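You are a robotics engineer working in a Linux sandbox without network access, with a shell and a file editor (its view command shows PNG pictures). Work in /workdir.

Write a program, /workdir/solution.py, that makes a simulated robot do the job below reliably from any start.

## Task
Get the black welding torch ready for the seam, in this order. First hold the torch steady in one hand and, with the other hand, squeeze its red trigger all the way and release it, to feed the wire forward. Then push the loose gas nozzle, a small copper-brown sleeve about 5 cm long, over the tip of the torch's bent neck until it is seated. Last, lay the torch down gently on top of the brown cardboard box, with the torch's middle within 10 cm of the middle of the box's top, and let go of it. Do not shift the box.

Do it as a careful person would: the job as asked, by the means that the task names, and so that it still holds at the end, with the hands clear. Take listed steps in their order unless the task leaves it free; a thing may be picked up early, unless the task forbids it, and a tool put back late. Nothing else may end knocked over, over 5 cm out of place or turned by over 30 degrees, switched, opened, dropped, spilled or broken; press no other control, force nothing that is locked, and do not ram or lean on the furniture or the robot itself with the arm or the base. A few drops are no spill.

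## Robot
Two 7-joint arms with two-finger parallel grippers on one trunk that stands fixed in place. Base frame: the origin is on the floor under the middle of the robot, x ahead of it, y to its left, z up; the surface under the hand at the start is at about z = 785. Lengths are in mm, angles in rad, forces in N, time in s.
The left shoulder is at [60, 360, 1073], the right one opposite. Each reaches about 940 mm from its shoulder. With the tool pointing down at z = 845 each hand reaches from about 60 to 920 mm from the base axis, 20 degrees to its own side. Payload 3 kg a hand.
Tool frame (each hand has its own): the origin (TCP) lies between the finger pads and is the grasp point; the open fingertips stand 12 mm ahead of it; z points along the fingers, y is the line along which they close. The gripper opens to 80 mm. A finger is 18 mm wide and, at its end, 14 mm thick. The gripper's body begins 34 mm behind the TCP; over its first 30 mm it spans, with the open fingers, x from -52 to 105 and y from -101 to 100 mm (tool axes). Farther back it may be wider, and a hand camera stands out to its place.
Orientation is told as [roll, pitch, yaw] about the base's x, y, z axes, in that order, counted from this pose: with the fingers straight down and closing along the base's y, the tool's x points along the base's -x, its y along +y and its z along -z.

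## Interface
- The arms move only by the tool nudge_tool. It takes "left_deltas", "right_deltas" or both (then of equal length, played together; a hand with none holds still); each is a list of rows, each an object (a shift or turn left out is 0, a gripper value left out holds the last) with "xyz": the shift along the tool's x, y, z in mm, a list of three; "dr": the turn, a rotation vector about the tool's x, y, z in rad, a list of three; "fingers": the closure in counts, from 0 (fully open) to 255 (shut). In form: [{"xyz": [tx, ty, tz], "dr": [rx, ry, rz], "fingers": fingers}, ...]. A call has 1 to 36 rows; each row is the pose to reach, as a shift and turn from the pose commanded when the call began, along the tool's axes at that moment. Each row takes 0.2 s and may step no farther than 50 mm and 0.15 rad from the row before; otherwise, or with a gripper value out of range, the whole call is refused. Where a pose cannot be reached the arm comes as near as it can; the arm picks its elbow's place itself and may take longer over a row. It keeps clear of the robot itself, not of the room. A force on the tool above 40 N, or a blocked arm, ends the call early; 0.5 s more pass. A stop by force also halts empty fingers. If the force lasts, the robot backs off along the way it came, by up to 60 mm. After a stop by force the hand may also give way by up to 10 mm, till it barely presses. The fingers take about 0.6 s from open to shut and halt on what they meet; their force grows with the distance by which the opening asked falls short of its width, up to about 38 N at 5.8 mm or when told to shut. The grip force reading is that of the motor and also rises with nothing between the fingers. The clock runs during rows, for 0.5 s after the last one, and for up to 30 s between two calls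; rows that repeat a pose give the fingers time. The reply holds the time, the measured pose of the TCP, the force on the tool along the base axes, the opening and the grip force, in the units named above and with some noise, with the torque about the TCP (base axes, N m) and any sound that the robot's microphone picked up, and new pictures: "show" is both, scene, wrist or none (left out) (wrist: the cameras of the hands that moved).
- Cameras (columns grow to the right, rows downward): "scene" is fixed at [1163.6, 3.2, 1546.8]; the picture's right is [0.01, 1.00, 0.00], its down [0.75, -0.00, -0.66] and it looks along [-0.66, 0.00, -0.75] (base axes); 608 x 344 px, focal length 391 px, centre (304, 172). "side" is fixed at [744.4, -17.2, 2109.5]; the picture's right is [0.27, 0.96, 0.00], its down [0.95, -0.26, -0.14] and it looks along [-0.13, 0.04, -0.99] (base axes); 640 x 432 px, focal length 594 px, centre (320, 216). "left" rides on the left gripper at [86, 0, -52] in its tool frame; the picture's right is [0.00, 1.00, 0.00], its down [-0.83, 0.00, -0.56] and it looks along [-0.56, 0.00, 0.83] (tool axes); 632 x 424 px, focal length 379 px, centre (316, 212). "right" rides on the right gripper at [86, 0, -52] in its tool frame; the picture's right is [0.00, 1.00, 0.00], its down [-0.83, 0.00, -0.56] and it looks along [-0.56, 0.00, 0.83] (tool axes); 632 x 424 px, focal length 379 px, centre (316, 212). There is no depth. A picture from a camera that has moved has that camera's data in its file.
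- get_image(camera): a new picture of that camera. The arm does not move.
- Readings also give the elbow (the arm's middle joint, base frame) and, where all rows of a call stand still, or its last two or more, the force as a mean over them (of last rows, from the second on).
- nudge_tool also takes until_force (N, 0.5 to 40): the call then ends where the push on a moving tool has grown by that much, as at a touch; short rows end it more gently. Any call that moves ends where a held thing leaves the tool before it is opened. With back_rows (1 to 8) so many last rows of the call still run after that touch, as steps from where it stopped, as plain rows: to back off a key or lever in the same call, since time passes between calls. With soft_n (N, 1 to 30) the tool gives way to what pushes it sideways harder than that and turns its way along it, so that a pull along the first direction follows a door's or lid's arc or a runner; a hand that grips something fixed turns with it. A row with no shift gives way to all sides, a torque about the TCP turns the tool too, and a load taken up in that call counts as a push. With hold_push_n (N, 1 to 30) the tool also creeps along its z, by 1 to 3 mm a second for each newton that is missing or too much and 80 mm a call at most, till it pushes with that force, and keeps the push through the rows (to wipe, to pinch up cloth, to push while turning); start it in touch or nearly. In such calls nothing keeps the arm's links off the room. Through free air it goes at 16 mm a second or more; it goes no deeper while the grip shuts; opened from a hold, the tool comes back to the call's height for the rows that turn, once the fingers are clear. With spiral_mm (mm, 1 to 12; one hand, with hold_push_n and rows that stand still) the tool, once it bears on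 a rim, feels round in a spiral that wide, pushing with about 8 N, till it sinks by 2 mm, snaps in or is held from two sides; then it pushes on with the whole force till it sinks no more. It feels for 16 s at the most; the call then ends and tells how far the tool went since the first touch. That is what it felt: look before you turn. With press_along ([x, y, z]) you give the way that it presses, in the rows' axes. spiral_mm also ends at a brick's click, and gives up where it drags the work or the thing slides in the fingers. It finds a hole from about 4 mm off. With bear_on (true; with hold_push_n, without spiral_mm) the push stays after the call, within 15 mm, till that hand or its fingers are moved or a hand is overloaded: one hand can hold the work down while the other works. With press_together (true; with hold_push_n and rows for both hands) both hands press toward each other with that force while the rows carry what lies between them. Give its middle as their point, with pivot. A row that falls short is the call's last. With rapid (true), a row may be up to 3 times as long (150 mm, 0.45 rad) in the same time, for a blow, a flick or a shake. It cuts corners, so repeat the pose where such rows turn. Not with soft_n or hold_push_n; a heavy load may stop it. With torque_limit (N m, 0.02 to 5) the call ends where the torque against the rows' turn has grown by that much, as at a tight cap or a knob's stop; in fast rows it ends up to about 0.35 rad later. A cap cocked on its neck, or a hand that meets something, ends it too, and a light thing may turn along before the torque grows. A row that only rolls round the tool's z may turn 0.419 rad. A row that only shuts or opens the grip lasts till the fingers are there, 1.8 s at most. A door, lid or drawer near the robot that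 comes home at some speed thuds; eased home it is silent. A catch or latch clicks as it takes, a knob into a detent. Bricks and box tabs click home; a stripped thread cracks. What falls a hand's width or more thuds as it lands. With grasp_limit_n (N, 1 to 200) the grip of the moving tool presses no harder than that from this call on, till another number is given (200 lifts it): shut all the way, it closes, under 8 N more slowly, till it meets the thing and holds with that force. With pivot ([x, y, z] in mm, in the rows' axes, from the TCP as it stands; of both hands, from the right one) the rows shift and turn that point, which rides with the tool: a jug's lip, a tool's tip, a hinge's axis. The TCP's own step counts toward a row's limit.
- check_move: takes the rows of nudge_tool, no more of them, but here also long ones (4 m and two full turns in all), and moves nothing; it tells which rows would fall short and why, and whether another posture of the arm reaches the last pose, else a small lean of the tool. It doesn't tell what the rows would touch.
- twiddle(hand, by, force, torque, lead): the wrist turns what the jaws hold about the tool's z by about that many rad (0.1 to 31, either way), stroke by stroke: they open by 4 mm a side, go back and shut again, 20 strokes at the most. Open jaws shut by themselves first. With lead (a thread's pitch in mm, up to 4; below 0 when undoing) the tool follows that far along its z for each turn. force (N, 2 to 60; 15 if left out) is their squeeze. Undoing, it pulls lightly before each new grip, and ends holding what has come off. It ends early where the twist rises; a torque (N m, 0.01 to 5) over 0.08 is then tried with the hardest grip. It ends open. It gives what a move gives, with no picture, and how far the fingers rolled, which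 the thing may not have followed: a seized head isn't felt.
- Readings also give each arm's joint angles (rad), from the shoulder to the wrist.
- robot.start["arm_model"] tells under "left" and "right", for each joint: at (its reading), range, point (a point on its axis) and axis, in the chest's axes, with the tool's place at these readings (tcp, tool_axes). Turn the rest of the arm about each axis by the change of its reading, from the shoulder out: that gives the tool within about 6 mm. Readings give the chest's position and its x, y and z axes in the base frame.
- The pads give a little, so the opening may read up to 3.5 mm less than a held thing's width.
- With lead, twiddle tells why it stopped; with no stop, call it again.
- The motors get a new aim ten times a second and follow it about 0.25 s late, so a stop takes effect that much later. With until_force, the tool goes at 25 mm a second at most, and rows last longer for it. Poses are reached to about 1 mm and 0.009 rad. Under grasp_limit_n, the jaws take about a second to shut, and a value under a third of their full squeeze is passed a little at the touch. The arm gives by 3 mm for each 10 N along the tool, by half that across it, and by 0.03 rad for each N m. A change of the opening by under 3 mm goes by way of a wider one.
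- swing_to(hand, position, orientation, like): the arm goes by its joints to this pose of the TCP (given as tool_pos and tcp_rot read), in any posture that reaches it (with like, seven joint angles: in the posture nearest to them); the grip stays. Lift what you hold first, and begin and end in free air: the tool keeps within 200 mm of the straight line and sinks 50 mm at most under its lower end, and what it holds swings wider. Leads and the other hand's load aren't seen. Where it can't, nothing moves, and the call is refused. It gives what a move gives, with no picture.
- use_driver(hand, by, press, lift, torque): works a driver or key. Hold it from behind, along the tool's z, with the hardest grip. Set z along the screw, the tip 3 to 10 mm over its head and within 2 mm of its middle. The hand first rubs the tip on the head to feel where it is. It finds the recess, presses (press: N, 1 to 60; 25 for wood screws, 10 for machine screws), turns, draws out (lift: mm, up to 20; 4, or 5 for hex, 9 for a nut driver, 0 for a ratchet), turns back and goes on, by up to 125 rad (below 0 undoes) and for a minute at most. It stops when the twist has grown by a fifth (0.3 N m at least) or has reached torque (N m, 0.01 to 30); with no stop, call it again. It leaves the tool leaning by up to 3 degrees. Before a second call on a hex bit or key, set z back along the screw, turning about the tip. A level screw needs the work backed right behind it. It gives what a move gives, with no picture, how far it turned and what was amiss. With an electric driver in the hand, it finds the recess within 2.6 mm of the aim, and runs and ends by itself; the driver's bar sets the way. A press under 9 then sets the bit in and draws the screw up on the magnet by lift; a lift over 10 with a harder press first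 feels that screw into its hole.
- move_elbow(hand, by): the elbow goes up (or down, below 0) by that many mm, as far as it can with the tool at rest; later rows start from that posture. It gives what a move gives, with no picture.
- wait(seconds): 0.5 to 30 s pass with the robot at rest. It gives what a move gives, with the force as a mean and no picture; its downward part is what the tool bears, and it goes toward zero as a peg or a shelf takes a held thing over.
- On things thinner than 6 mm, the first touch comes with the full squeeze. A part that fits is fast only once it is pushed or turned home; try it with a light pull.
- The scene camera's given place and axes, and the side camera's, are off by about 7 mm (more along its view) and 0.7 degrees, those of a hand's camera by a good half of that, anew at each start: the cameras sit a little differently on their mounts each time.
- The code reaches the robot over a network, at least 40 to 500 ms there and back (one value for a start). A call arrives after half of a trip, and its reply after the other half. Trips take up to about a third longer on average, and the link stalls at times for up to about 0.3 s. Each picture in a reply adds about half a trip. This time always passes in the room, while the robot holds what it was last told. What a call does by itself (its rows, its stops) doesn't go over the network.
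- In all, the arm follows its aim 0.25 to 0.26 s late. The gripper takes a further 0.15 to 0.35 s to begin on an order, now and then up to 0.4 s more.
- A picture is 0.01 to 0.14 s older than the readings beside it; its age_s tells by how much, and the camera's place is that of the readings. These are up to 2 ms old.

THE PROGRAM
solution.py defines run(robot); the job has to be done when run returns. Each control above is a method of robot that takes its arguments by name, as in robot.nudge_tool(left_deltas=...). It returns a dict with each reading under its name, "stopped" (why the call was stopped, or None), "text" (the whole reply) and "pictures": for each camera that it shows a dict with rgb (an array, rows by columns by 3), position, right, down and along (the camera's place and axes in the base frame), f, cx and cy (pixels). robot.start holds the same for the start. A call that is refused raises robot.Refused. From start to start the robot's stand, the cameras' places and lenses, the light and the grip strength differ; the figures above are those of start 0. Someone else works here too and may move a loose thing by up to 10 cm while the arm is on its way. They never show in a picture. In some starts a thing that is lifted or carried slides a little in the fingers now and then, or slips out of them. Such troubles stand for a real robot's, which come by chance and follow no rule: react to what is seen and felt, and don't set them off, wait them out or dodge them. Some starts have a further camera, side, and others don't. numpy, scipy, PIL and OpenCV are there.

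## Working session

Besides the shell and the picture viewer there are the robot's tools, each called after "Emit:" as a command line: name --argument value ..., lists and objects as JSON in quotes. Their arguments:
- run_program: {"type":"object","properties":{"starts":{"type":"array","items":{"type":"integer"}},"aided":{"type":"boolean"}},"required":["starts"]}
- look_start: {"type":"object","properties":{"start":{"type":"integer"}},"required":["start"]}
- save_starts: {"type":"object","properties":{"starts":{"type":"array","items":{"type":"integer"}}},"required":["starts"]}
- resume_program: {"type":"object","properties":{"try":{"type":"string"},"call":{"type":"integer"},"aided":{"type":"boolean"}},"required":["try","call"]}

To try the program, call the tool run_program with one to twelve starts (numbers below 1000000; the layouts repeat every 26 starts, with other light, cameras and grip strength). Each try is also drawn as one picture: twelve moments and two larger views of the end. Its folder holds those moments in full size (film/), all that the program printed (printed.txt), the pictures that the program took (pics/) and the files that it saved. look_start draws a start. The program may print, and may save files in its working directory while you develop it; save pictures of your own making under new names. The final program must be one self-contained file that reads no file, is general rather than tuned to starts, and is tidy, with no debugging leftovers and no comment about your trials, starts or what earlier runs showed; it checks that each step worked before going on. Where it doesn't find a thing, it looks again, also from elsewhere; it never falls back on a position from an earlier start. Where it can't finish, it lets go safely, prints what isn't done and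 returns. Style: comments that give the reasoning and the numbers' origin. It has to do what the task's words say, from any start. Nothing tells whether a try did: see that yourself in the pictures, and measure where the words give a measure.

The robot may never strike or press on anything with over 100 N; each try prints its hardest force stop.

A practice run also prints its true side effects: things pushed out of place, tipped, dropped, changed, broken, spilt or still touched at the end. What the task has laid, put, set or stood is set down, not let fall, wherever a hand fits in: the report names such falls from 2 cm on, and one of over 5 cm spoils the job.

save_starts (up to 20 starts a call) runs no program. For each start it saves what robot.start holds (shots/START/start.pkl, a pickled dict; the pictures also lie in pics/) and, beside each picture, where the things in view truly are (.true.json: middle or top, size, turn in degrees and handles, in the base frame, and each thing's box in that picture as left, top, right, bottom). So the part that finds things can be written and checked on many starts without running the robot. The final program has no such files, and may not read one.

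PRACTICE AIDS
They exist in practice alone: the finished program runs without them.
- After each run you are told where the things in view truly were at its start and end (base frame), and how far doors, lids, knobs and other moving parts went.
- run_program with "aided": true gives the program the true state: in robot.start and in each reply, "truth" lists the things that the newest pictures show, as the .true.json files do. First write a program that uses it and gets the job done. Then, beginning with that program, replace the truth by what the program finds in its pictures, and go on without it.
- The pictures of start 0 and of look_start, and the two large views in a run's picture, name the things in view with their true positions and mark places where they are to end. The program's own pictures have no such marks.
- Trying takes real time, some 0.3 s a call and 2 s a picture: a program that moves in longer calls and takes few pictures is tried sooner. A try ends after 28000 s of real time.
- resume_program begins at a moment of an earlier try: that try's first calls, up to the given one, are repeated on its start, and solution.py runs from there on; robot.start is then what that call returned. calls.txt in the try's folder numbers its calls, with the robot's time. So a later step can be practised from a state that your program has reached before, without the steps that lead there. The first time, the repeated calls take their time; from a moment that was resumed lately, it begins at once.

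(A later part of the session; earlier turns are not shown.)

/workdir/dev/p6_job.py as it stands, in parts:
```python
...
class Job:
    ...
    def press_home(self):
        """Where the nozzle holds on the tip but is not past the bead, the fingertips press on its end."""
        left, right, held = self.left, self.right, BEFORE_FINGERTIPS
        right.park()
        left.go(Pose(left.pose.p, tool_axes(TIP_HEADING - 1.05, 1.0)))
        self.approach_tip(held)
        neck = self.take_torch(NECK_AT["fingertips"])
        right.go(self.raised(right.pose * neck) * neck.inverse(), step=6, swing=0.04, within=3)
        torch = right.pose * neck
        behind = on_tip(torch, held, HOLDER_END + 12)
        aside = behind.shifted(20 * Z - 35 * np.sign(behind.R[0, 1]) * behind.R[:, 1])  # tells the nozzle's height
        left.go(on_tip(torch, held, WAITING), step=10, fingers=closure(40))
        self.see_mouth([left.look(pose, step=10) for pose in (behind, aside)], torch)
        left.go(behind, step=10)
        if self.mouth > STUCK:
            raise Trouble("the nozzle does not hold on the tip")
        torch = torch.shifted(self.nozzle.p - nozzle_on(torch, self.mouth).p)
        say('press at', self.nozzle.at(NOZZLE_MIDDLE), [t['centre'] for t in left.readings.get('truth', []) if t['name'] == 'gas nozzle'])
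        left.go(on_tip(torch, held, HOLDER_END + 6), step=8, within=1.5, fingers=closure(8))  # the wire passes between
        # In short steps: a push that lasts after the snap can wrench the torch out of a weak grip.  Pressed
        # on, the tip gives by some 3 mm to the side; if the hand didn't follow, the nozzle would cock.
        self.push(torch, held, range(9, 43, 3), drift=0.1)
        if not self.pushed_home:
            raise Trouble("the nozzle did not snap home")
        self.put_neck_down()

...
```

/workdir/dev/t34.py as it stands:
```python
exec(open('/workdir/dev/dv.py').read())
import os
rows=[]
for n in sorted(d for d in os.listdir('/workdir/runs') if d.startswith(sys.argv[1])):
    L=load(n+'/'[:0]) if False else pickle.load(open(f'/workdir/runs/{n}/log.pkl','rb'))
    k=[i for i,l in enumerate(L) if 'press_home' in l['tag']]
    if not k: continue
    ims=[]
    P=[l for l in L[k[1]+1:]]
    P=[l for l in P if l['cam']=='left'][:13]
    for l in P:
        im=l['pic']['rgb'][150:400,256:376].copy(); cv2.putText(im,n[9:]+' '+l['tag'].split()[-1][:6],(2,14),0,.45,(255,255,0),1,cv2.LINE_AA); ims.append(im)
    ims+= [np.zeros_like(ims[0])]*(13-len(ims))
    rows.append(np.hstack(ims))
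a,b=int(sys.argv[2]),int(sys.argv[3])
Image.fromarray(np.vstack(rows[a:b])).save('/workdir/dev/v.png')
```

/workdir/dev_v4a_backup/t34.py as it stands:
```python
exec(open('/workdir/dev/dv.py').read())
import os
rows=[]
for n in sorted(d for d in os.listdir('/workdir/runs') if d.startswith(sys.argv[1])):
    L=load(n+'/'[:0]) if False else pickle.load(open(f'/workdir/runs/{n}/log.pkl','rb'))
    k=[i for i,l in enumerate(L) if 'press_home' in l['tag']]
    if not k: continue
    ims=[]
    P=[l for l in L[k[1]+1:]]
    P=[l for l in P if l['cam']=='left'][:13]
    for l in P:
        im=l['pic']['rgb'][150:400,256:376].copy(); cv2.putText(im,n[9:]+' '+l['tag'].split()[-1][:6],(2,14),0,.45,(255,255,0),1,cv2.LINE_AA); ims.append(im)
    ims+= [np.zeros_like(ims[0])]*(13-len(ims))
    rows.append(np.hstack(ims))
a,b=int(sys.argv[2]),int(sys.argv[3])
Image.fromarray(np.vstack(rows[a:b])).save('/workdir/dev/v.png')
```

Emit:
run_program --starts '[9,12,17,3,10,2,1,4,20,22]' --aided true

```text
start 9: the program ran to its end; ended at 503 s after 226 calls; force stops 0; side effects: torch is still touched; picture: runs/046_start9/film.png
truly, at the start (base frame, mm): welding torch middle [581.0, -124.0, 804.0], turned -90.0 degrees; torch trigger middle [602.0, -134.0, 803.0], turned to -0.0 degrees (shut 0.0, open 8.0); wire carton middle [840.0, -60.0, 820.0], turned -90.0 degrees; gas nozzle middle [650.0, 170.0, 811.0], turned -90.0 degrees; angle bracket middle [837.0, -250.0, 804.0], turned -90.0 degrees; butt joint plate middle [814.0, 190.0, 787.0], turned -90.0 degrees; fillet base plate middle [820.0, -250.0, 787.0], turned -90.0 degrees; butt joint plate middle [866.0, 190.0, 787.0], turned -90.0 degrees
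truly, at the end (base frame, mm): welding torch middle [595.0, -92.0, 815.0], turned -140.0 degrees; torch trigger middle [601.0, -113.0, 814.0], turned to -0.0 degrees (shut 0.0, open 8.0); wire carton middle [840.0, -60.0, 820.0], turned -90.0 degrees; gas nozzle middle [603.0, 76.0, 823.0], turned 43.0 degrees; butt joint plate middle [814.0, 190.0, 787.0], turned -90.0 degrees; fillet base plate middle [820.0, -250.0, 787.0], turned -90.0 degrees; butt joint plate middle [866.0, 190.0, 787.0], turned -90.0 degrees; angle bracket middle [837.0, -250.0, 804.0], turned -90.0 degrees; near frame rail middle [995.0, -208.0, 869.0], turned -90.0 degrees; box section offcut middle [880.0, 392.0, 812.0], turned 0.0 degrees
truly, parts that move: torch trigger turns from 0 (shut) to 8 (open) degrees: -0 at the start, -0 to 8 on the way, -0 at the end
Trying again: induced slip

start 12: the program ran to its end; ended at 579 s after 254 calls; force stops 0; side effects: torch is still touched; picture: runs/046_start12/film.png
truly, at the start (base frame, mm): welding torch middle [532.0, -74.0, 804.0], turned -90.0 degrees; torch trigger middle [552.0, -84.0, 803.0], turned to -0.0 degrees (shut 0.0, open 8.0); wire carton middle [790.0, -10.0, 820.0], turned -90.0 degrees; gas nozzle middle [600.0, 220.0, 811.0], turned -90.0 degrees; angle bracket middle [787.0, -200.0, 804.0], turned -90.0 degrees; fillet base plate middle [770.0, -200.0, 787.0], turned -90.0 degrees; butt joint plate middle [764.0, 240.0, 787.0], turned -90.0 degrees; butt joint plate middle [816.0, 240.0, 787.0], turned -90.0 degrees; box section offcut middle [830.0, 442.0, 812.0], turned 0.0 degrees; near frame rail middle [945.0, -158.0, 869.0], turned -90.0 degrees; square tube middle [964.0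, 411.0, 865.0], turned 0.0 degrees
truly, at the end (base frame, mm): welding torch middle [567.0, -44.0, 813.0], turned -140.0 degrees; torch trigger middle [572.0, -65.0, 811.0], turned to -0.0 degrees (shut 0.0, open 8.0); wire carton middle [790.0, -10.0, 820.0], turned -90.0 degrees; gas nozzle middle [575.0, 124.0, 823.0], turned 39.0 degrees; butt joint plate middle [764.0, 240.0, 787.0], turned -90.0 degrees; butt joint plate middle [816.0, 240.0, 787.0], turned -90.0 degrees; fillet base plate middle [770.0, -200.0, 787.0], turned -90.0 degrees; angle bracket middle [787.0, -200.0, 804.0], turned -90.0 degrees; near frame rail middle [945.0, -158.0, 869.0], turned -90.0 degrees; box section offcut middle [830.0, 442.0, 812.0], turned 0.0 degrees
truly, parts that move: torch trigger turns from 0 (shut) to 8 (open) degrees: -0 at the start, -0 to 8 on the way, -0 at the end
Trying again: induced slip

start 17: the program ran to its end; ended at 431 s after 188 calls; force stops 0; side effects: torch is still touched; picture: runs/046_start17/film.png
truly, at the start (base frame, mm): welding torch middle [581.0, -124.0, 804.0], turned -90.0 degrees; torch trigger middle [602.0, -134.0, 803.0], turned to -0.0 degrees (shut 0.0, open 8.0); wire carton middle [840.0, -60.0, 820.0], turned -90.0 degrees; gas nozzle middle [650.0, 170.0, 811.0], turned -90.0 degrees; angle bracket middle [837.0, -250.0, 804.0], turned -90.0 degrees; fillet base plate middle [820.0, -250.0, 787.0], turned -90.0 degrees; butt joint plate middle [814.0, 190.0, 787.0], turned -90.0 degrees; butt joint plate middle [866.0, 190.0, 787.0], turned -90.0 degrees
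truly, at the end (base frame, mm): welding torch middle [592.0, -86.0, 814.0], turned -139.0 degrees; torch trigger middle [598.0, -107.0, 814.0], turned to -0.0 degrees (shut 0.0, open 8.0); wire carton middle [840.0, -60.0, 820.0], turned -90.0 degrees; gas nozzle middle [597.0, 81.0, 821.0], turned 41.0 degrees; butt joint plate middle [814.0, 190.0, 787.0], turned -90.0 degrees; butt joint plate middle [866.0, 190.0, 787.0], turned -90.0 degrees; fillet base plate middle [820.0, -250.0, 787.0], turned -90.0 degrees; angle bracket middle [837.0, -250.0, 804.0], turned -90.0 degrees; near frame rail middle [995.0, -208.0, 869.0], turned -90.0 degrees; box section offcut middle [880.0, 392.0, 812.0], turned 0.0 degrees
truly, parts that move: torch trigger turns from 0 (shut) to 8 (open) degrees: -0 at the start, -0 to 8 on the way, -0 at the end

start 3: the program ran to its end; ended at 504 s after 227 calls; force stops 0; side effects: torch is still touched; picture: runs/046_start3/film.png
truly, at the start (base frame, mm): welding torch middle [532.0, -124.0, 804.0], turned -90.0 degrees; torch trigger middle [552.0, -134.0, 803.0], turned to -0.0 degrees (shut 0.0, open 8.0); wire carton middle [790.0, -60.0, 820.0], turned -90.0 degrees; gas nozzle middle [600.0, 170.0, 811.0], turned -90.0 degrees; angle bracket middle [787.0, -250.0, 804.0], turned -90.0 degrees; fillet base plate middle [770.0, -250.0, 787.0], turned -90.0 degrees; butt joint plate middle [764.0, 190.0, 787.0], turned -90.0 degrees; butt joint plate middle [816.0, 190.0, 787.0], turned -90.0 degrees; box section offcut middle [830.0, 392.0, 812.0], turned 0.0 degrees; near frame rail middle [946.0, -208.0, 869.0], turned -90.0 degrees; torch cable middle [497.0, -662.0, 778.0]; near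 clamp arm middle [969.0, -481.0, 900.0], turned to 1.3 degrees (shut 0.0, open 85.0); square tube middle [964.0, 362.0, 865.0], turned 0.0 degrees; square tube middle [967.0, 383.0, 865.0], turned 0.0 degrees
truly, at the end (base frame, mm): welding torch middle [563.0, -85.0, 814.0], turned -139.0 degrees; torch trigger middle [569.0, -107.0, 813.0], turned to -0.0 degrees (shut 0.0, open 8.0); wire carton middle [790.0, -60.0, 820.0], turned -90.0 degrees; gas nozzle middle [569.0, 82.0, 824.0], turned 41.0 degrees; butt joint plate middle [764.0, 190.0, 787.0], turned -90.0 degrees; butt joint plate middle [816.0, 190.0, 787.0], turned -90.0 degrees; fillet base plate middle [770.0, -250.0, 787.0], turned -90.0 degrees; angle bracket middle [787.0, -250.0, 804.0], turned -90.0 degrees; near frame rail middle [946.0, -208.0, 869.0], turned -90.0 degrees; box section offcut middle [830.0, 392.0, 812.0], turned 0.0 degrees
truly, parts that move: torch trigger turns from 0 (shut) to 8 (open) degrees: -0 at the start, -0 to 8 on the way, -0 at the end; near clamp arm turns from 0 (shut) to 85 (open) degrees: 1.3 at the start, 1.3 to 1.3 on the way, 1.3 at the end
Trying again: induced slip

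start 10: the program ran to its end; ended at 404 s after 190 calls; force stops 0; side effects: torch is still touched; picture: runs/046_start10/film.png
truly, at the start (base frame, mm): welding torch middle [531.0, -174.0, 804.0], turned -90.0 degrees; torch trigger middle [551.0, -184.0, 803.0], turned to -0.0 degrees (shut 0.0, open 8.0); wire carton middle [790.0, -110.0, 820.0], turned -90.0 degrees; gas nozzle middle [600.0, 120.0, 811.0], turned -90.0 degrees; angle bracket middle [787.0, -300.0, 804.0], turned -90.0 degrees; fillet base plate middle [770.0, -300.0, 787.0], turned -90.0 degrees; butt joint plate middle [764.0, 140.0, 787.0], turned -90.0 degrees; butt joint plate middle [816.0, 140.0, 787.0], turned -90.0 degrees; box section offcut middle [830.0, 342.0, 812.0], turned 0.0 degrees; near frame rail middle [945.0, -258.0, 869.0], turned -90.0 degrees
truly, at the end (base frame, mm): welding torch middle [554.0, -141.0, 813.0], turned -137.0 degrees; torch trigger middle [560.0, -162.0, 811.0], turned to -0.0 degrees (shut 0.0, open 8.0); wire carton middle [790.0, -110.0, 820.0], turned -90.0 degrees; gas nozzle middle [553.0, 27.0, 823.0], turned 46.0 degrees; butt joint plate middle [764.0, 140.0, 787.0], turned -90.0 degrees; butt joint plate middle [816.0, 140.0, 787.0], turned -90.0 degrees; fillet base plate middle [770.0, -300.0, 787.0], turned -90.0 degrees; angle bracket middle [787.0, -300.0, 804.0], turned -90.0 degrees; near frame rail middle [945.0, -258.0, 869.0], turned -90.0 degrees; box section offcut middle [830.0, 342.0, 812.0], turned 0.0 degrees
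truly, parts that move: torch trigger turns from 0 (shut) to 8 (open) degrees: -0 at the start, -0 to 8 on the way, -0 at the end

start 2: the program ran to its end; ended at 429 s after 195 calls; force stops 0; side effects: torch is still touched; picture: runs/046_start2/film.png
truly, at the start (base frame, mm): welding torch middle [531.0, -174.0, 804.0], turned -90.0 degrees; torch trigger middle [551.0, -184.0, 803.0], turned to -0.0 degrees (shut 0.0, open 8.0); wire carton middle [790.0, -110.0, 820.0], turned -90.0 degrees; gas nozzle middle [600.0, 120.0, 811.0], turned -90.0 degrees; butt joint plate middle [764.0, 140.0, 787.0], turned -90.0 degrees; butt joint plate middle [816.0, 140.0, 787.0], turned -90.0 degrees; box section offcut middle [830.0, 342.0, 812.0], turned 0.0 degrees; square tube middle [964.0, 311.0, 865.0], turned 0.0 degrees; square tube middle [967.0, 333.0, 865.0], turned 0.0 degrees; fillet base plate middle [770.0, -300.0, 787.0], turned -90.0 degrees; angle bracket middle [787.0, -300.0, 804.0], turned -90.0 degrees; square tube middle [970.0, 354.0, 865.0], turned 0.0 degrees
truly, at the end (base frame, mm): welding torch middle [542.0, -138.0, 815.0], turned -139.0 degrees; torch trigger middle [547.0, -159.0, 814.0], turned to -0.0 degrees (shut 0.0, open 8.0); wire carton middle [790.0, -110.0, 820.0], turned -90.0 degrees; gas nozzle middle [546.0, 30.0, 822.0], turned 44.0 degrees; butt joint plate middle [764.0, 140.0, 787.0], turned -90.0 degrees; butt joint plate middle [816.0, 140.0, 787.0], turned -90.0 degrees; fillet base plate middle [770.0, -300.0, 787.0], turned -90.0 degrees; angle bracket middle [787.0, -300.0, 804.0], turned -90.0 degrees; near frame rail middle [945.0, -258.0, 869.0], turned -90.0 degrees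; box section offcut middle [830.0, 342.0, 812.0], turned 0.0 degrees
truly, parts that move: torch trigger turns from 0 (shut) to 8 (open) degrees: -0 at the start, -0 to 8 on the way, -0 at the end

start 1: the program ran to its end; ended at 450 s after 191 calls; force stops 0; side effects: torch is still touched; picture: runs/046_start1/film.png
truly, at the start (base frame, mm): welding torch middle [581.0, -124.0, 804.0], turned -90.0 degrees; torch trigger middle [602.0, -134.0, 803.0], turned to -0.0 degrees (shut 0.0, open 8.0); wire carton middle [840.0, -60.0, 820.0], turned -90.0 degrees; gas nozzle middle [650.0, 170.0, 811.0], turned -90.0 degrees; angle bracket middle [837.0, -250.0, 804.0], turned -90.0 degrees; fillet base plate middle [820.0, -250.0, 787.0], turned -90.0 degrees; butt joint plate middle [814.0, 190.0, 787.0], turned -90.0 degrees; butt joint plate middle [866.0, 190.0, 787.0], turned -90.0 degrees; near frame rail middle [995.0, -208.0, 869.0], turned -90.0 degrees
truly, at the end (base frame, mm): welding torch middle [591.0, -87.0, 815.0], turned -139.0 degrees; torch trigger middle [597.0, -108.0, 814.0], turned to -0.0 degrees (shut 0.0, open 8.0); wire carton middle [840.0, -60.0, 820.0], turned -90.0 degrees; gas nozzle middle [594.0, 81.0, 822.0], turned 44.0 degrees; butt joint plate middle [814.0, 190.0, 787.0], turned -90.0 degrees; butt joint plate middle [866.0, 190.0, 787.0], turned -90.0 degrees; fillet base plate middle [820.0, -250.0, 787.0], turned -90.0 degrees; angle bracket middle [837.0, -250.0, 804.0], turned -90.0 degrees; near frame rail middle [995.0, -208.0, 869.0], turned -90.0 degrees; box section offcut middle [880.0, 392.0, 812.0], turned 0.0 degrees
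truly, parts that move: torch trigger turns from 0 (shut) to 8 (open) degrees: -0 at the start, -0 to 8 on the way, -0 at the end

start 4: the program ran to its end; ended at 480 s after 219 calls; force stops 0; side effects: torch is still touched; picture: runs/046_start4/film.png
truly, at the start (base frame, mm): welding torch middle [532.0, -74.0, 804.0], turned -90.0 degrees; torch trigger middle [552.0, -84.0, 803.0], turned to -0.0 degrees (shut 0.0, open 8.0); wire carton middle [790.0, -10.0, 820.0], turned -90.0 degrees; gas nozzle middle [600.0, 220.0, 811.0], turned -90.0 degrees; butt joint plate middle [764.0, 240.0, 787.0], turned -90.0 degrees; angle bracket middle [787.0, -200.0, 804.0], turned -90.0 degrees; fillet base plate middle [770.0, -200.0, 787.0], turned -90.0 degrees; butt joint plate middle [816.0, 240.0, 787.0], turned -90.0 degrees; box section offcut middle [830.0, 442.0, 812.0], turned 0.0 degrees; near frame rail middle [945.0, -158.0, 869.0], turned -90.0 degrees; torch cable middle [497.0, -612.0, 778.0]; near clamp arm middle [969.0, -431.0, 900.0], turned to 1.3 degrees (shut 0.0, open 85.0); square tube middle [964.0, 411.0, 865.0], turned 0.0 degrees; square tube middle [967.0, 433.0, 865.0], turned 0.0 degrees; square tube middle [970.0, 454.0, 865.0], turned 0.0 degrees
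truly, at the end (base frame, mm): welding torch middle [561.0, -42.0, 812.0], turned -138.0 degrees; torch trigger middle [567.0, -63.0, 810.0], turned to -0.0 degrees (shut 0.0, open 8.0); wire carton middle [790.0, -10.0, 820.0], turned -90.0 degrees; gas nozzle middle [564.0, 126.0, 823.0], turned 44.0 degrees; butt joint plate middle [764.0, 240.0, 787.0], turned -90.0 degrees; butt joint plate middle [816.0, 240.0, 787.0], turned -90.0 degrees; fillet base plate middle [770.0, -200.0, 787.0], turned -90.0 degrees; angle bracket middle [787.0, -200.0, 804.0], turned -90.0 degrees; near frame rail middle [945.0, -158.0, 869.0], turned -90.0 degrees; box section offcut middle [830.0, 442.0, 812.0], turned 0.0 degrees
truly, parts that move: torch trigger turns from 0 (shut) to 8 (open) degrees: -0 at the start, -0 to 8 on the way, -0 at the end; near clamp arm turns from 0 (shut) to 85 (open) degrees: 1.3 at the start, 1.3 to 1.3 on the way, 1.3 at the end
Trying again: induced slip

start 20: the program ran to its end; ended at 722 s after 331 calls; force stops 0; side effects: torch is still touched; picture: runs/046_start20/film.png
truly, at the start (base frame, mm): welding torch middle [532.0, -74.0, 804.0], turned -90.0 degrees; torch trigger middle [552.0, -84.0, 803.0], turned to -0.0 degrees (shut 0.0, open 8.0); wire carton middle [790.0, -10.0, 820.0], turned -90.0 degrees; gas nozzle middle [600.0, 220.0, 811.0], turned -90.0 degrees; butt joint plate middle [764.0, 240.0, 787.0], turned -90.0 degrees; butt joint plate middle [816.0, 240.0, 787.0], turned -90.0 degrees; box section offcut middle [830.0, 442.0, 812.0], turned 0.0 degrees; angle bracket middle [787.0, -200.0, 804.0], turned -90.0 degrees; fillet base plate middle [770.0, -200.0, 787.0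], turned -90.0 degrees; square tube middle [964.0, 412.0, 865.0], turned 0.0 degrees; square tube middle [967.0, 433.0, 865.0], turned 0.0 degrees; square tube middle [970.0, 454.0, 865.0], turned 0.0 degrees
truly, at the end (base frame, mm): welding torch middle [553.0, -42.0, 813.0], turned -137.0 degrees; torch trigger middle [560.0, -63.0, 811.0], turned to -0.0 degrees (shut 0.0, open 8.0); wire carton middle [790.0, -10.0, 820.0], turned -90.0 degrees; gas nozzle middle [553.0, 125.0, 822.0], turned 46.0 degrees; butt joint plate middle [764.0, 240.0, 787.0], turned -90.0 degrees; butt joint plate middle [816.0, 240.0, 787.0], turned -90.0 degrees; fillet base plate middle [770.0, -200.0, 787.0], turned -90.0 degrees; angle bracket middle [787.0, -200.0, 804.0], turned -90.0 degrees; near frame rail middle [946.0, -158.0, 869.0], turned -90.0 degrees; box section offcut middle [830.0, 442.0, 812.0], turned 0.0 degrees
truly, parts that move: torch trigger turns from 0 (shut) to 8 (open) degrees: -0 at the start, -0 to 8 on the way, -0 at the end
Trying again: induced slip
Trying again: the wire has been pushed back

start 22: the program ran to its end; ended at 496 s after 180 calls; force stops 0; side effects: none; picture: runs/046_start22/film.png
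truly, at the start (base frame, mm): welding torch middle [531.0, -174.0, 804.0], turned -90.0 degrees; torch trigger middle [551.0, -184.0, 803.0], turned to -0.0 degrees (shut 0.0, open 8.0); wire carton middle [790.0, -110.0, 820.0], turned -90.0 degrees; gas nozzle middle [600.0, 120.0, 811.0], turned -90.0 degrees; angle bracket middle [787.0, -300.0, 804.0], turned -90.0 degrees; fillet base plate middle [770.0, -300.0, 787.0], turned -90.0 degrees; butt joint plate middle [764.0, 140.0, 787.0], turned -90.0 degrees; butt joint plate middle [816.0, 140.0, 787.0], turned -90.0 degrees; box section offcut middle [830.0, 342.0, 812.0], turned 0.0 degrees
truly, at the end (base frame, mm): welding torch middle [735.0, -86.0, 865.0], turned -136.0 degrees; torch trigger middle [741.0, -107.0, 867.0], turned to -0.0 degrees (shut 0.0, open 8.0); wire carton middle [790.0, -110.0, 820.0], turned -90.0 degrees; angle bracket middle [787.0, -300.0, 804.0], turned -90.0 degrees; fillet base plate middle [770.0, -300.0, 787.0], turned -90.0 degrees; box section offcut middle [830.0, 342.0, 812.0], turned 0.0 degrees; torch cable middle [501.0, -690.0, 776.0]; gas nozzle middle [736.0, 81.0, 859.0], turned 44.0 degrees; butt joint plate middle [764.0, 140.0, 787.0], turned -90.0 degrees
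truly, parts that move: torch trigger turns from 0 (shut) to 8 (open) degrees: -0 at the start, -0 to 8 on the way, -0 at the end; near clamp arm turns from 0 (shut) to 85 (open) degrees: 1.3 at the start, 1.3 to 1.3 on the way, 1.3 at the end; near clamp handle turns from 0 (shut) to 60 (open) degrees: -0 at the start, -0 to -0 on the way, -0 at the end
The wire is fed, the nozzle is seated and the torch lies on the box.
```

```bash
cd /workdir && python3 dev/t34.py 046 0 5 && cp dev/v.png dev/v1.png && python3 dev/t34.py 046 5 10; for s in 1 10 12 17 2 20 3 4 9; do echo -n "$s: "; grep -a "# push" runs/046_start$s/trace.txt | awk '{printf "%s:%s%s ", $3,$4,$6}'; echo; done
```

```text
1: 5:16.88 -14:2.69 -6:10.73 2:17.88 9:22.74 12:18.07 15:17.91 18:17.71snap 
10: 5:7.84 -14:2.3 -6:9.74 2:16.56 9:21.53 12:23.04 15:17.69 18:17.73 21:18.36snap 
12: 5:17.04 -14:2.01 -6:9.81 2:17.68 9:17.42 12:18.17 15:17.94 18:17.9 21:18.02snap 
17: 5:18.01 -14:0.11 -6:3.79 2:11.18 9:17.07 12:17.97 15:18.06 18:18.07 21:18.88snap 
2: 5:20.6 -14:1.67 -6:9.11 2:16.37 9:22.49 12:17.31 15:17.79 18:17.99snap 
20: 5:14.33 -14:2.57 -6:9.23 2:16.41 9:22.3 12:18.15 15:17.99 18:17.95 21:19.18snap 
3: 5:16.82 -14:1.97 -6:8.74 2:16.47 9:21.44 12:24.1 15:17.73 18:17.85 21:19.15snap 
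4: 5:11.03 -14:3.13 -6:10.54 2:17.5 9:21.71 12:17.98 15:18.01 18:18.29 21:18.2 24:18.86snap 
9: 5:17.29 -14:2.56 -6:9.6 2:16.34 9:21.69 12:24.14 15:17.92 18:17.79 21:19.7snap 
```

View /workdir/dev/v1.png

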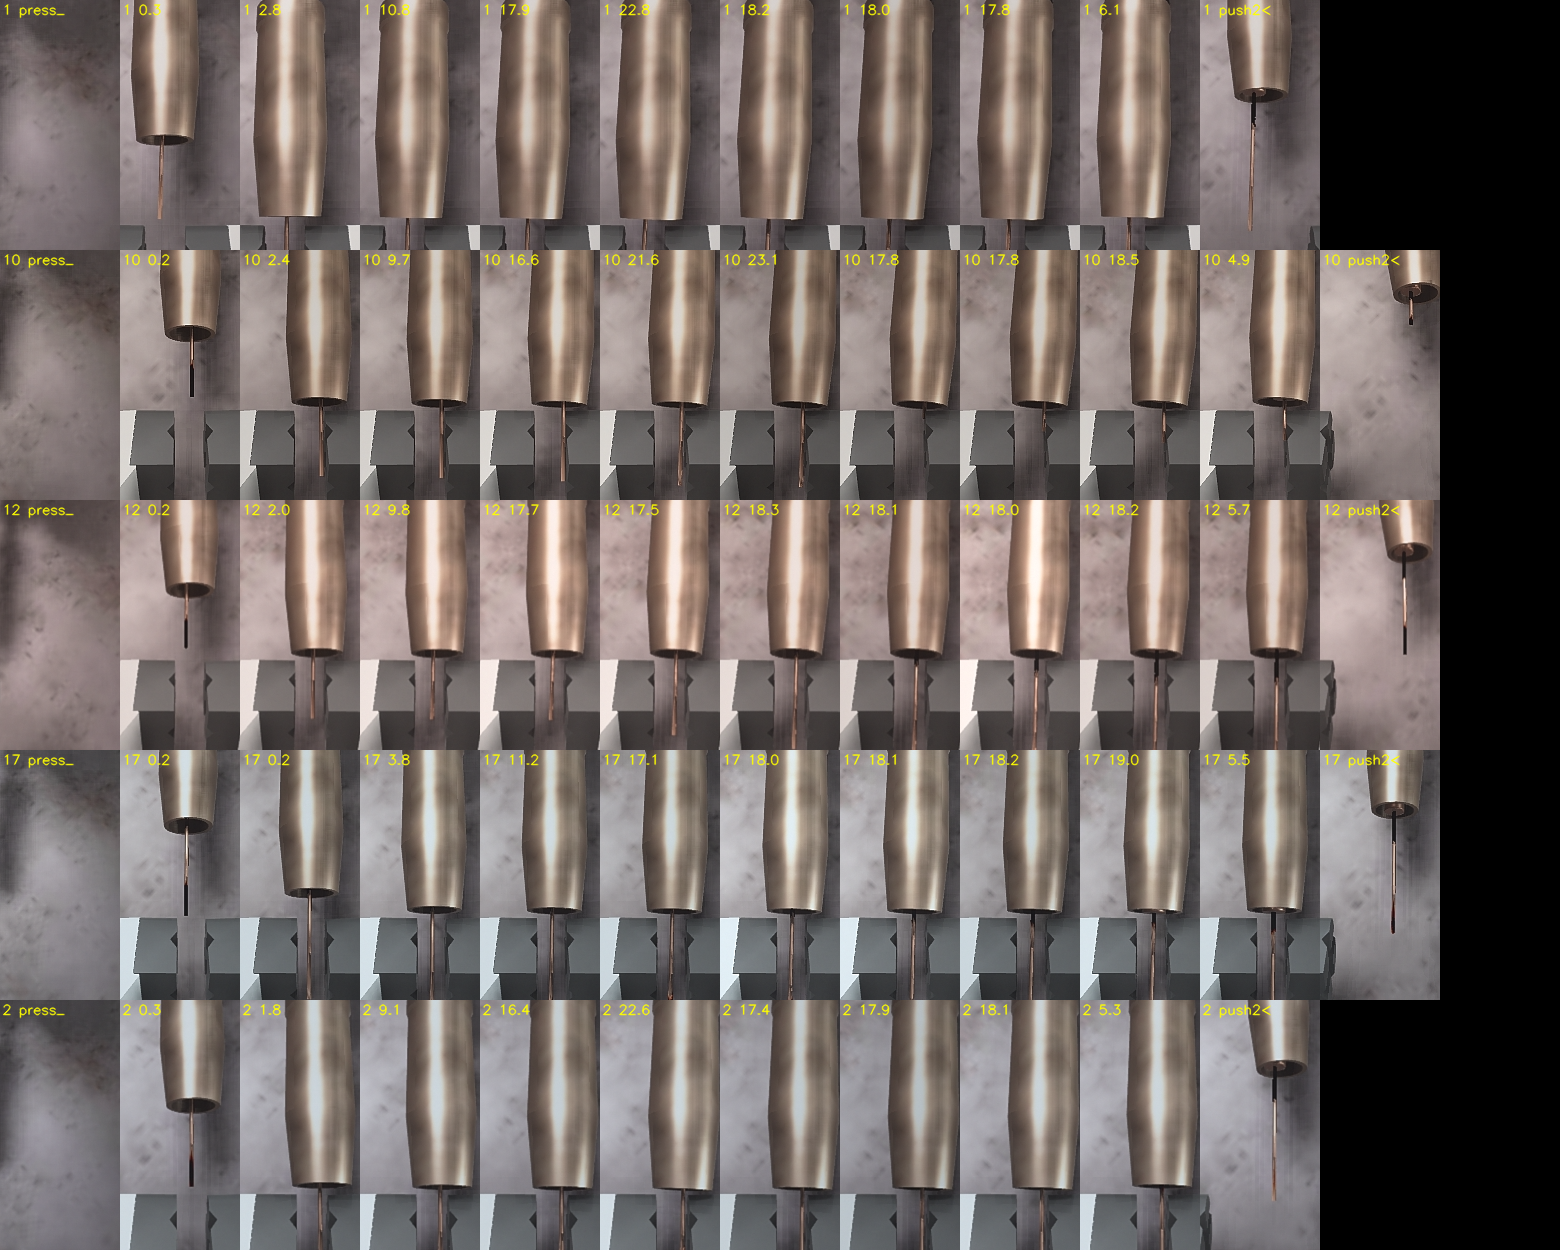

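View /workdir/dev/v.png

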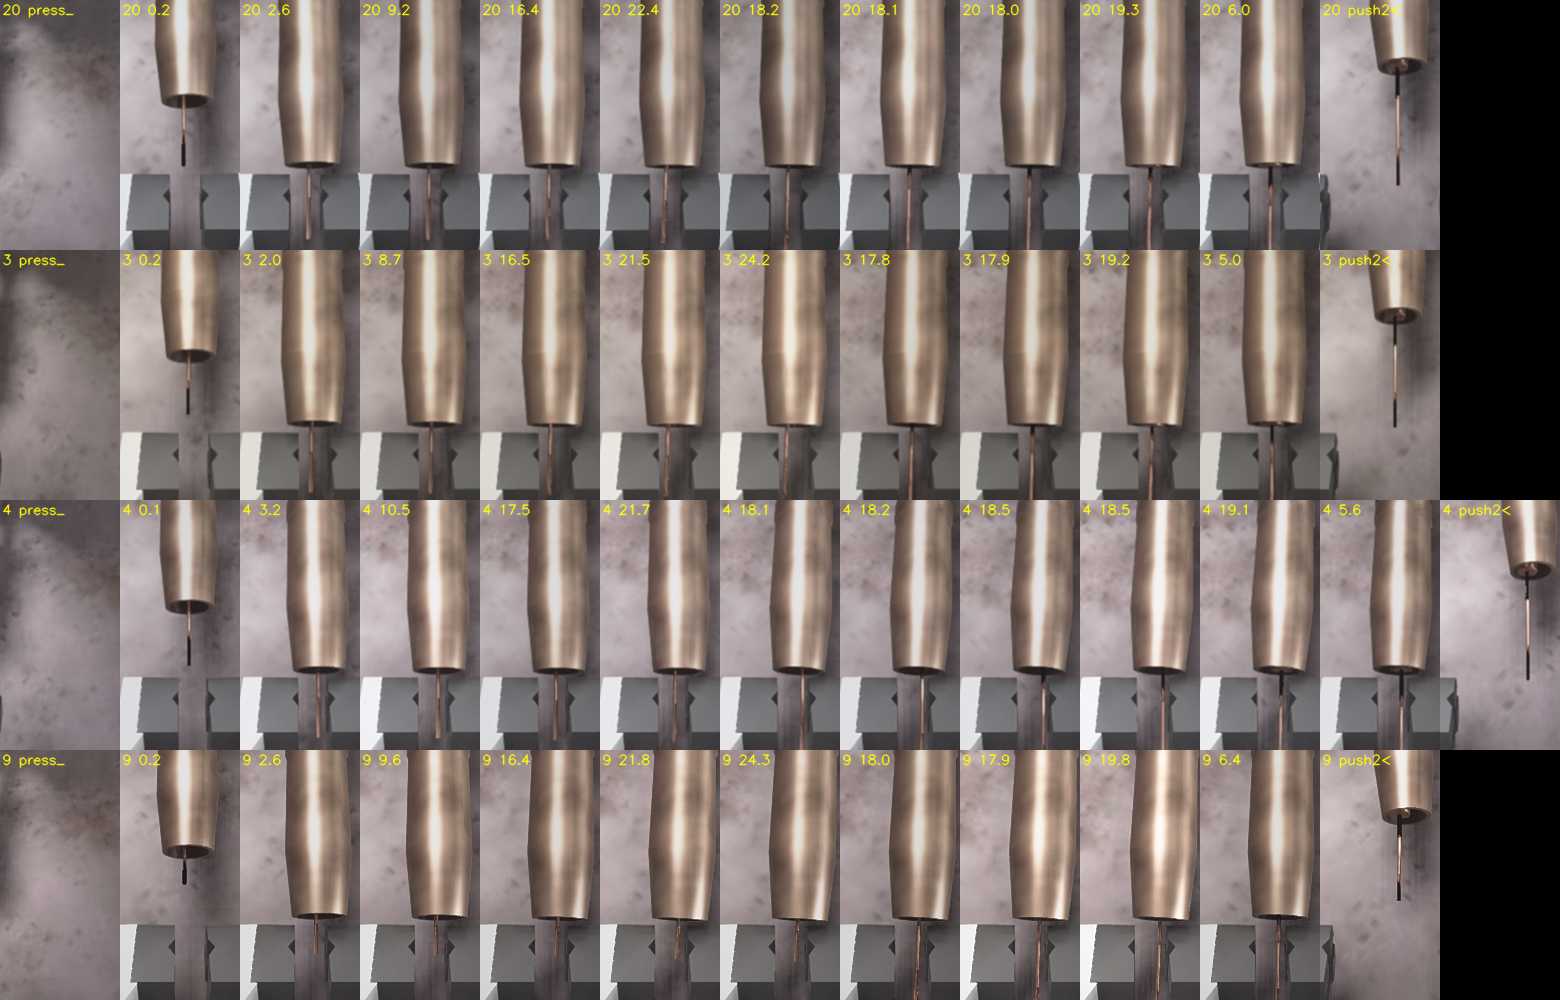

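```bash
cd /workdir && sed -i 's/range(9, 43, 3), drift=0.1)/range(9, 43, 3), drift=0.07)/' dev/p6_job.py && python3 dev/final.py && cp solution.py dev/final_v4.py && diff dev/final_v3.py solution.py
```

```text
unused: ['__mul__']
1629 lines; longest 120 0
11a12
> from contextlib import suppress
883,885c884,895
<             self.readings.update(self.robot.swing_to(hand=self.name, position=place.tolist(),
<                                                      orientation=[0, 0, 0], like=self.posture))
<             self.yaw = wrap(yaw_and_lean(self.pose.R)[0])
---
>             self.swing(place)
> 
>     def swing(self, place):
>         """By the joints, into the first posture.  The search for a way can fail once and succeed next time."""
>         for _ in range(3):
>             with suppress(self.robot.Refused):
>                 self.readings.update(self.robot.swing_to(hand=self.name, position=place.tolist(),
>                                                          orientation=[0, 0, 0], like=self.posture))
>                 self.yaw = wrap(yaw_and_lean(self.pose.R)[0])
>                 return
>         if self.gap(Pose(place, DOWN)) > 15:
>             raise Trouble(f"the {self.name} hand finds no way aside")
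924a935
> STUCK = HOLDER_END - 2         # with its mouth nearer than this, the nozzle holds on the tip by itself
926a938,941
> FIRM_GRIP = 23.0               # the pads pass on about as much push as they squeeze, and the bead takes 24 N
> # Where the right hand takes the neck, by how the left one pushes.  The nearer to the bend, the
> # less the push twists the torch in the fingers; a steep left hand needs the most room.
> NECK_AT = {"steep": 70.0, "flat": 85.0, "fingertips": 98.0}
1012c1027,1029
<         return self.fit_nozzle if self.wire_fed else self.feed_wire
---
>         if not self.wire_fed:
>             return self.feed_wire
>         return self.press_home if self.mouth < STUCK else self.fit_nozzle
1268c1285,1286
<                 and all(self.across(torch, at, wanted=spare)[1] >= spare for at in (HOLD_AT, BALANCE, 70, 85)))
---
>                 and all(self.across(torch, at, wanted=spare)[1] >= spare
>                         for at in (HOLD_AT, BALANCE, *NECK_AT.values())))
1473,1474c1491,1492
<     def push(self, torch, held, depths):
<         """Pushes the nozzle toward the collar, then eases off.  Returns whether it snapped home, and if it missed.
---
>     def push(self, torch, held, depths, drift=0.0):
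>         """Pushes the nozzle toward the collar, then eases off.  Returns False if it has missed the tip.
1478c1496,1497
<         the collar: by each of the depths in turn.
---
>         the collar: by each of the depths in turn.  On its way it drifts by that share toward
>         the outside of the neck's bend.
1480a1500
>         back = out - drift * torch.R @ np.cross(TIP_AXIS, Z)
1483c1503
<             stopped = left.move(left.pose.shifted((reached - depth) * out), step=2.5, until_force=27)
---
>             stopped = left.move(left.pose.shifted((reached - depth) * back), step=2.5, until_force=27)
1490,1492c1510,1512
<         left.move(left.pose.shifted(0.8 * load * out), step=4)
<         snapped = "snap" in left.heard
<         return snapped, load < NO_LOAD and not (snapped or stopped)  # after a stop the hand has given way by itself
---
>         left.move(left.pose.shifted(0.8 * load * back), step=4)
>         self.pushed_home |= "snap" in left.heard
>         return self.pushed_home or load >= NO_LOAD or bool(stopped)  # after a stop the hand has given way by itself
1505a1526,1528
>             # A firm grip pushes home in one go, before the nozzle can creep in the fingers.  A weak one
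>             # only sets it on: sliding along the nozzle, the hand would push the wire back.
>             depth = 24 if left.reading("grip_force") > FIRM_GRIP else 5
1510,1514c1533,1536
<             if not stopped or mouth_at(torch, left.pose * held) < HOLDER_END - 6:
<                 snapped, missed = self.push(torch, held, [24])  # in one go, or the nozzle creeps in the fingers
<                 if not missed:
<                     left.grip(closure(30))
<                     return neck, snapped
---
>             entered = not stopped or mouth_at(torch, left.pose * held) < HOLDER_END - 6
>             if entered and self.push(torch, held, [depth]):
>                 left.grip(closure(30))
>                 return
1519,1521c1541,1561
<     def press_home(self, neck):
<         """Where the grip is too weak to take the nozzle past the bead, the fingertips press on its end."""
<         left, torch, held = self.left, self.right.pose * neck, BEFORE_FINGERTIPS
---
>     def put_neck_down(self):
>         self.release(self.left)
>         self.left.park()
>         self.touch_down(self.right, self.right.taken_at)
>         self.release(self.right)
> 
>     def fit_nozzle(self):
>         self.right.park()
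>         held = self.fetch_nozzle()
>         self.slide_on(self.take_torch(NECK_AT["steep" if slant_of(held) > 0.8 else "flat"]), held)
>         self.put_neck_down()
> 
>     def press_home(self):
>         """Where the nozzle holds on the tip but is not past the bead, the fingertips press on its end."""
>         left, right, held = self.left, self.right, BEFORE_FINGERTIPS
>         right.park()
>         left.go(Pose(left.pose.p, tool_axes(TIP_HEADING - 1.05, 1.0)))
>         self.approach_tip(held)
>         neck = self.take_torch(NECK_AT["fingertips"])
>         right.go(self.raised(right.pose * neck) * neck.inverse(), step=6, swing=0.04, within=3)
>         torch = right.pose * neck
1524c1564
<         left.go(Pose(behind.p, left.pose.R), step=10, fingers=closure(40))
---
>         left.go(on_tip(torch, held, WAITING), step=10, fingers=closure(40))
1527c1567
<         if self.mouth > HOLDER_END - 2:
---
>         if self.mouth > STUCK:
1529,1533c1569,1574
<         # Pressed on, the tip gives by 1.5 mm toward the outside of its bend; the aim allows for that.
<         torch = torch.shifted(self.nozzle.p - nozzle_on(torch, self.mouth).p + 1.5 * torch.R @ np.cross(TIP_AXIS, Z))
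<         left.go(on_tip(torch, held, self.mouth + 8), step=8, within=1.5, fingers=closure(8))  # the wire passes between
<         # In short steps: a push that lasts after the snap can wrench the torch out of a weak grip.
<         if not self.push(torch, held, range(9, 43, 3))[0]:
---
>         torch = torch.shifted(self.nozzle.p - nozzle_on(torch, self.mouth).p)
>         left.go(on_tip(torch, held, HOLDER_END + 6), step=8, within=1.5, fingers=closure(8))  # the wire passes between
>         # In short steps: a push that lasts after the snap can wrench the torch out of a weak grip.  Pressed
>         # on, the tip gives by some 3 mm to the side; if the hand didn't follow, the nozzle would cock.
>         self.push(torch, held, range(9, 43, 3), drift=0.07)
>         if not self.pushed_home:
1535,1555c1576
< 
<     def fit_nozzle(self):
<         left, right = self.left, self.right
<         right.park()
<         stuck = self.mouth < HOLDER_END - 2  # then it holds by itself, and only needs pressing home
<         held = BEFORE_FINGERTIPS if stuck else self.fetch_nozzle()
<         if stuck:
<             left.go(Pose(left.pose.p, tool_axes(TIP_HEADING - 1.05, 1.0)))
<             self.approach_tip(held)
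<         neck = self.take_torch(85 if slant_of(held) < 0.8 else 70)  # a steeper left hand needs more room
<         if stuck:
<             right.go(self.raised(right.pose * neck) * neck.inverse(), step=6, swing=0.04, within=3)
<             snapped = False
<         else:
<             neck, snapped = self.slide_on(neck, held)
<         if not snapped:
<             self.press_home(neck)
<         self.release(left)
<         left.park()
<         self.touch_down(right, right.taken_at)
<         self.release(right)
---
>         self.put_neck_down()
```

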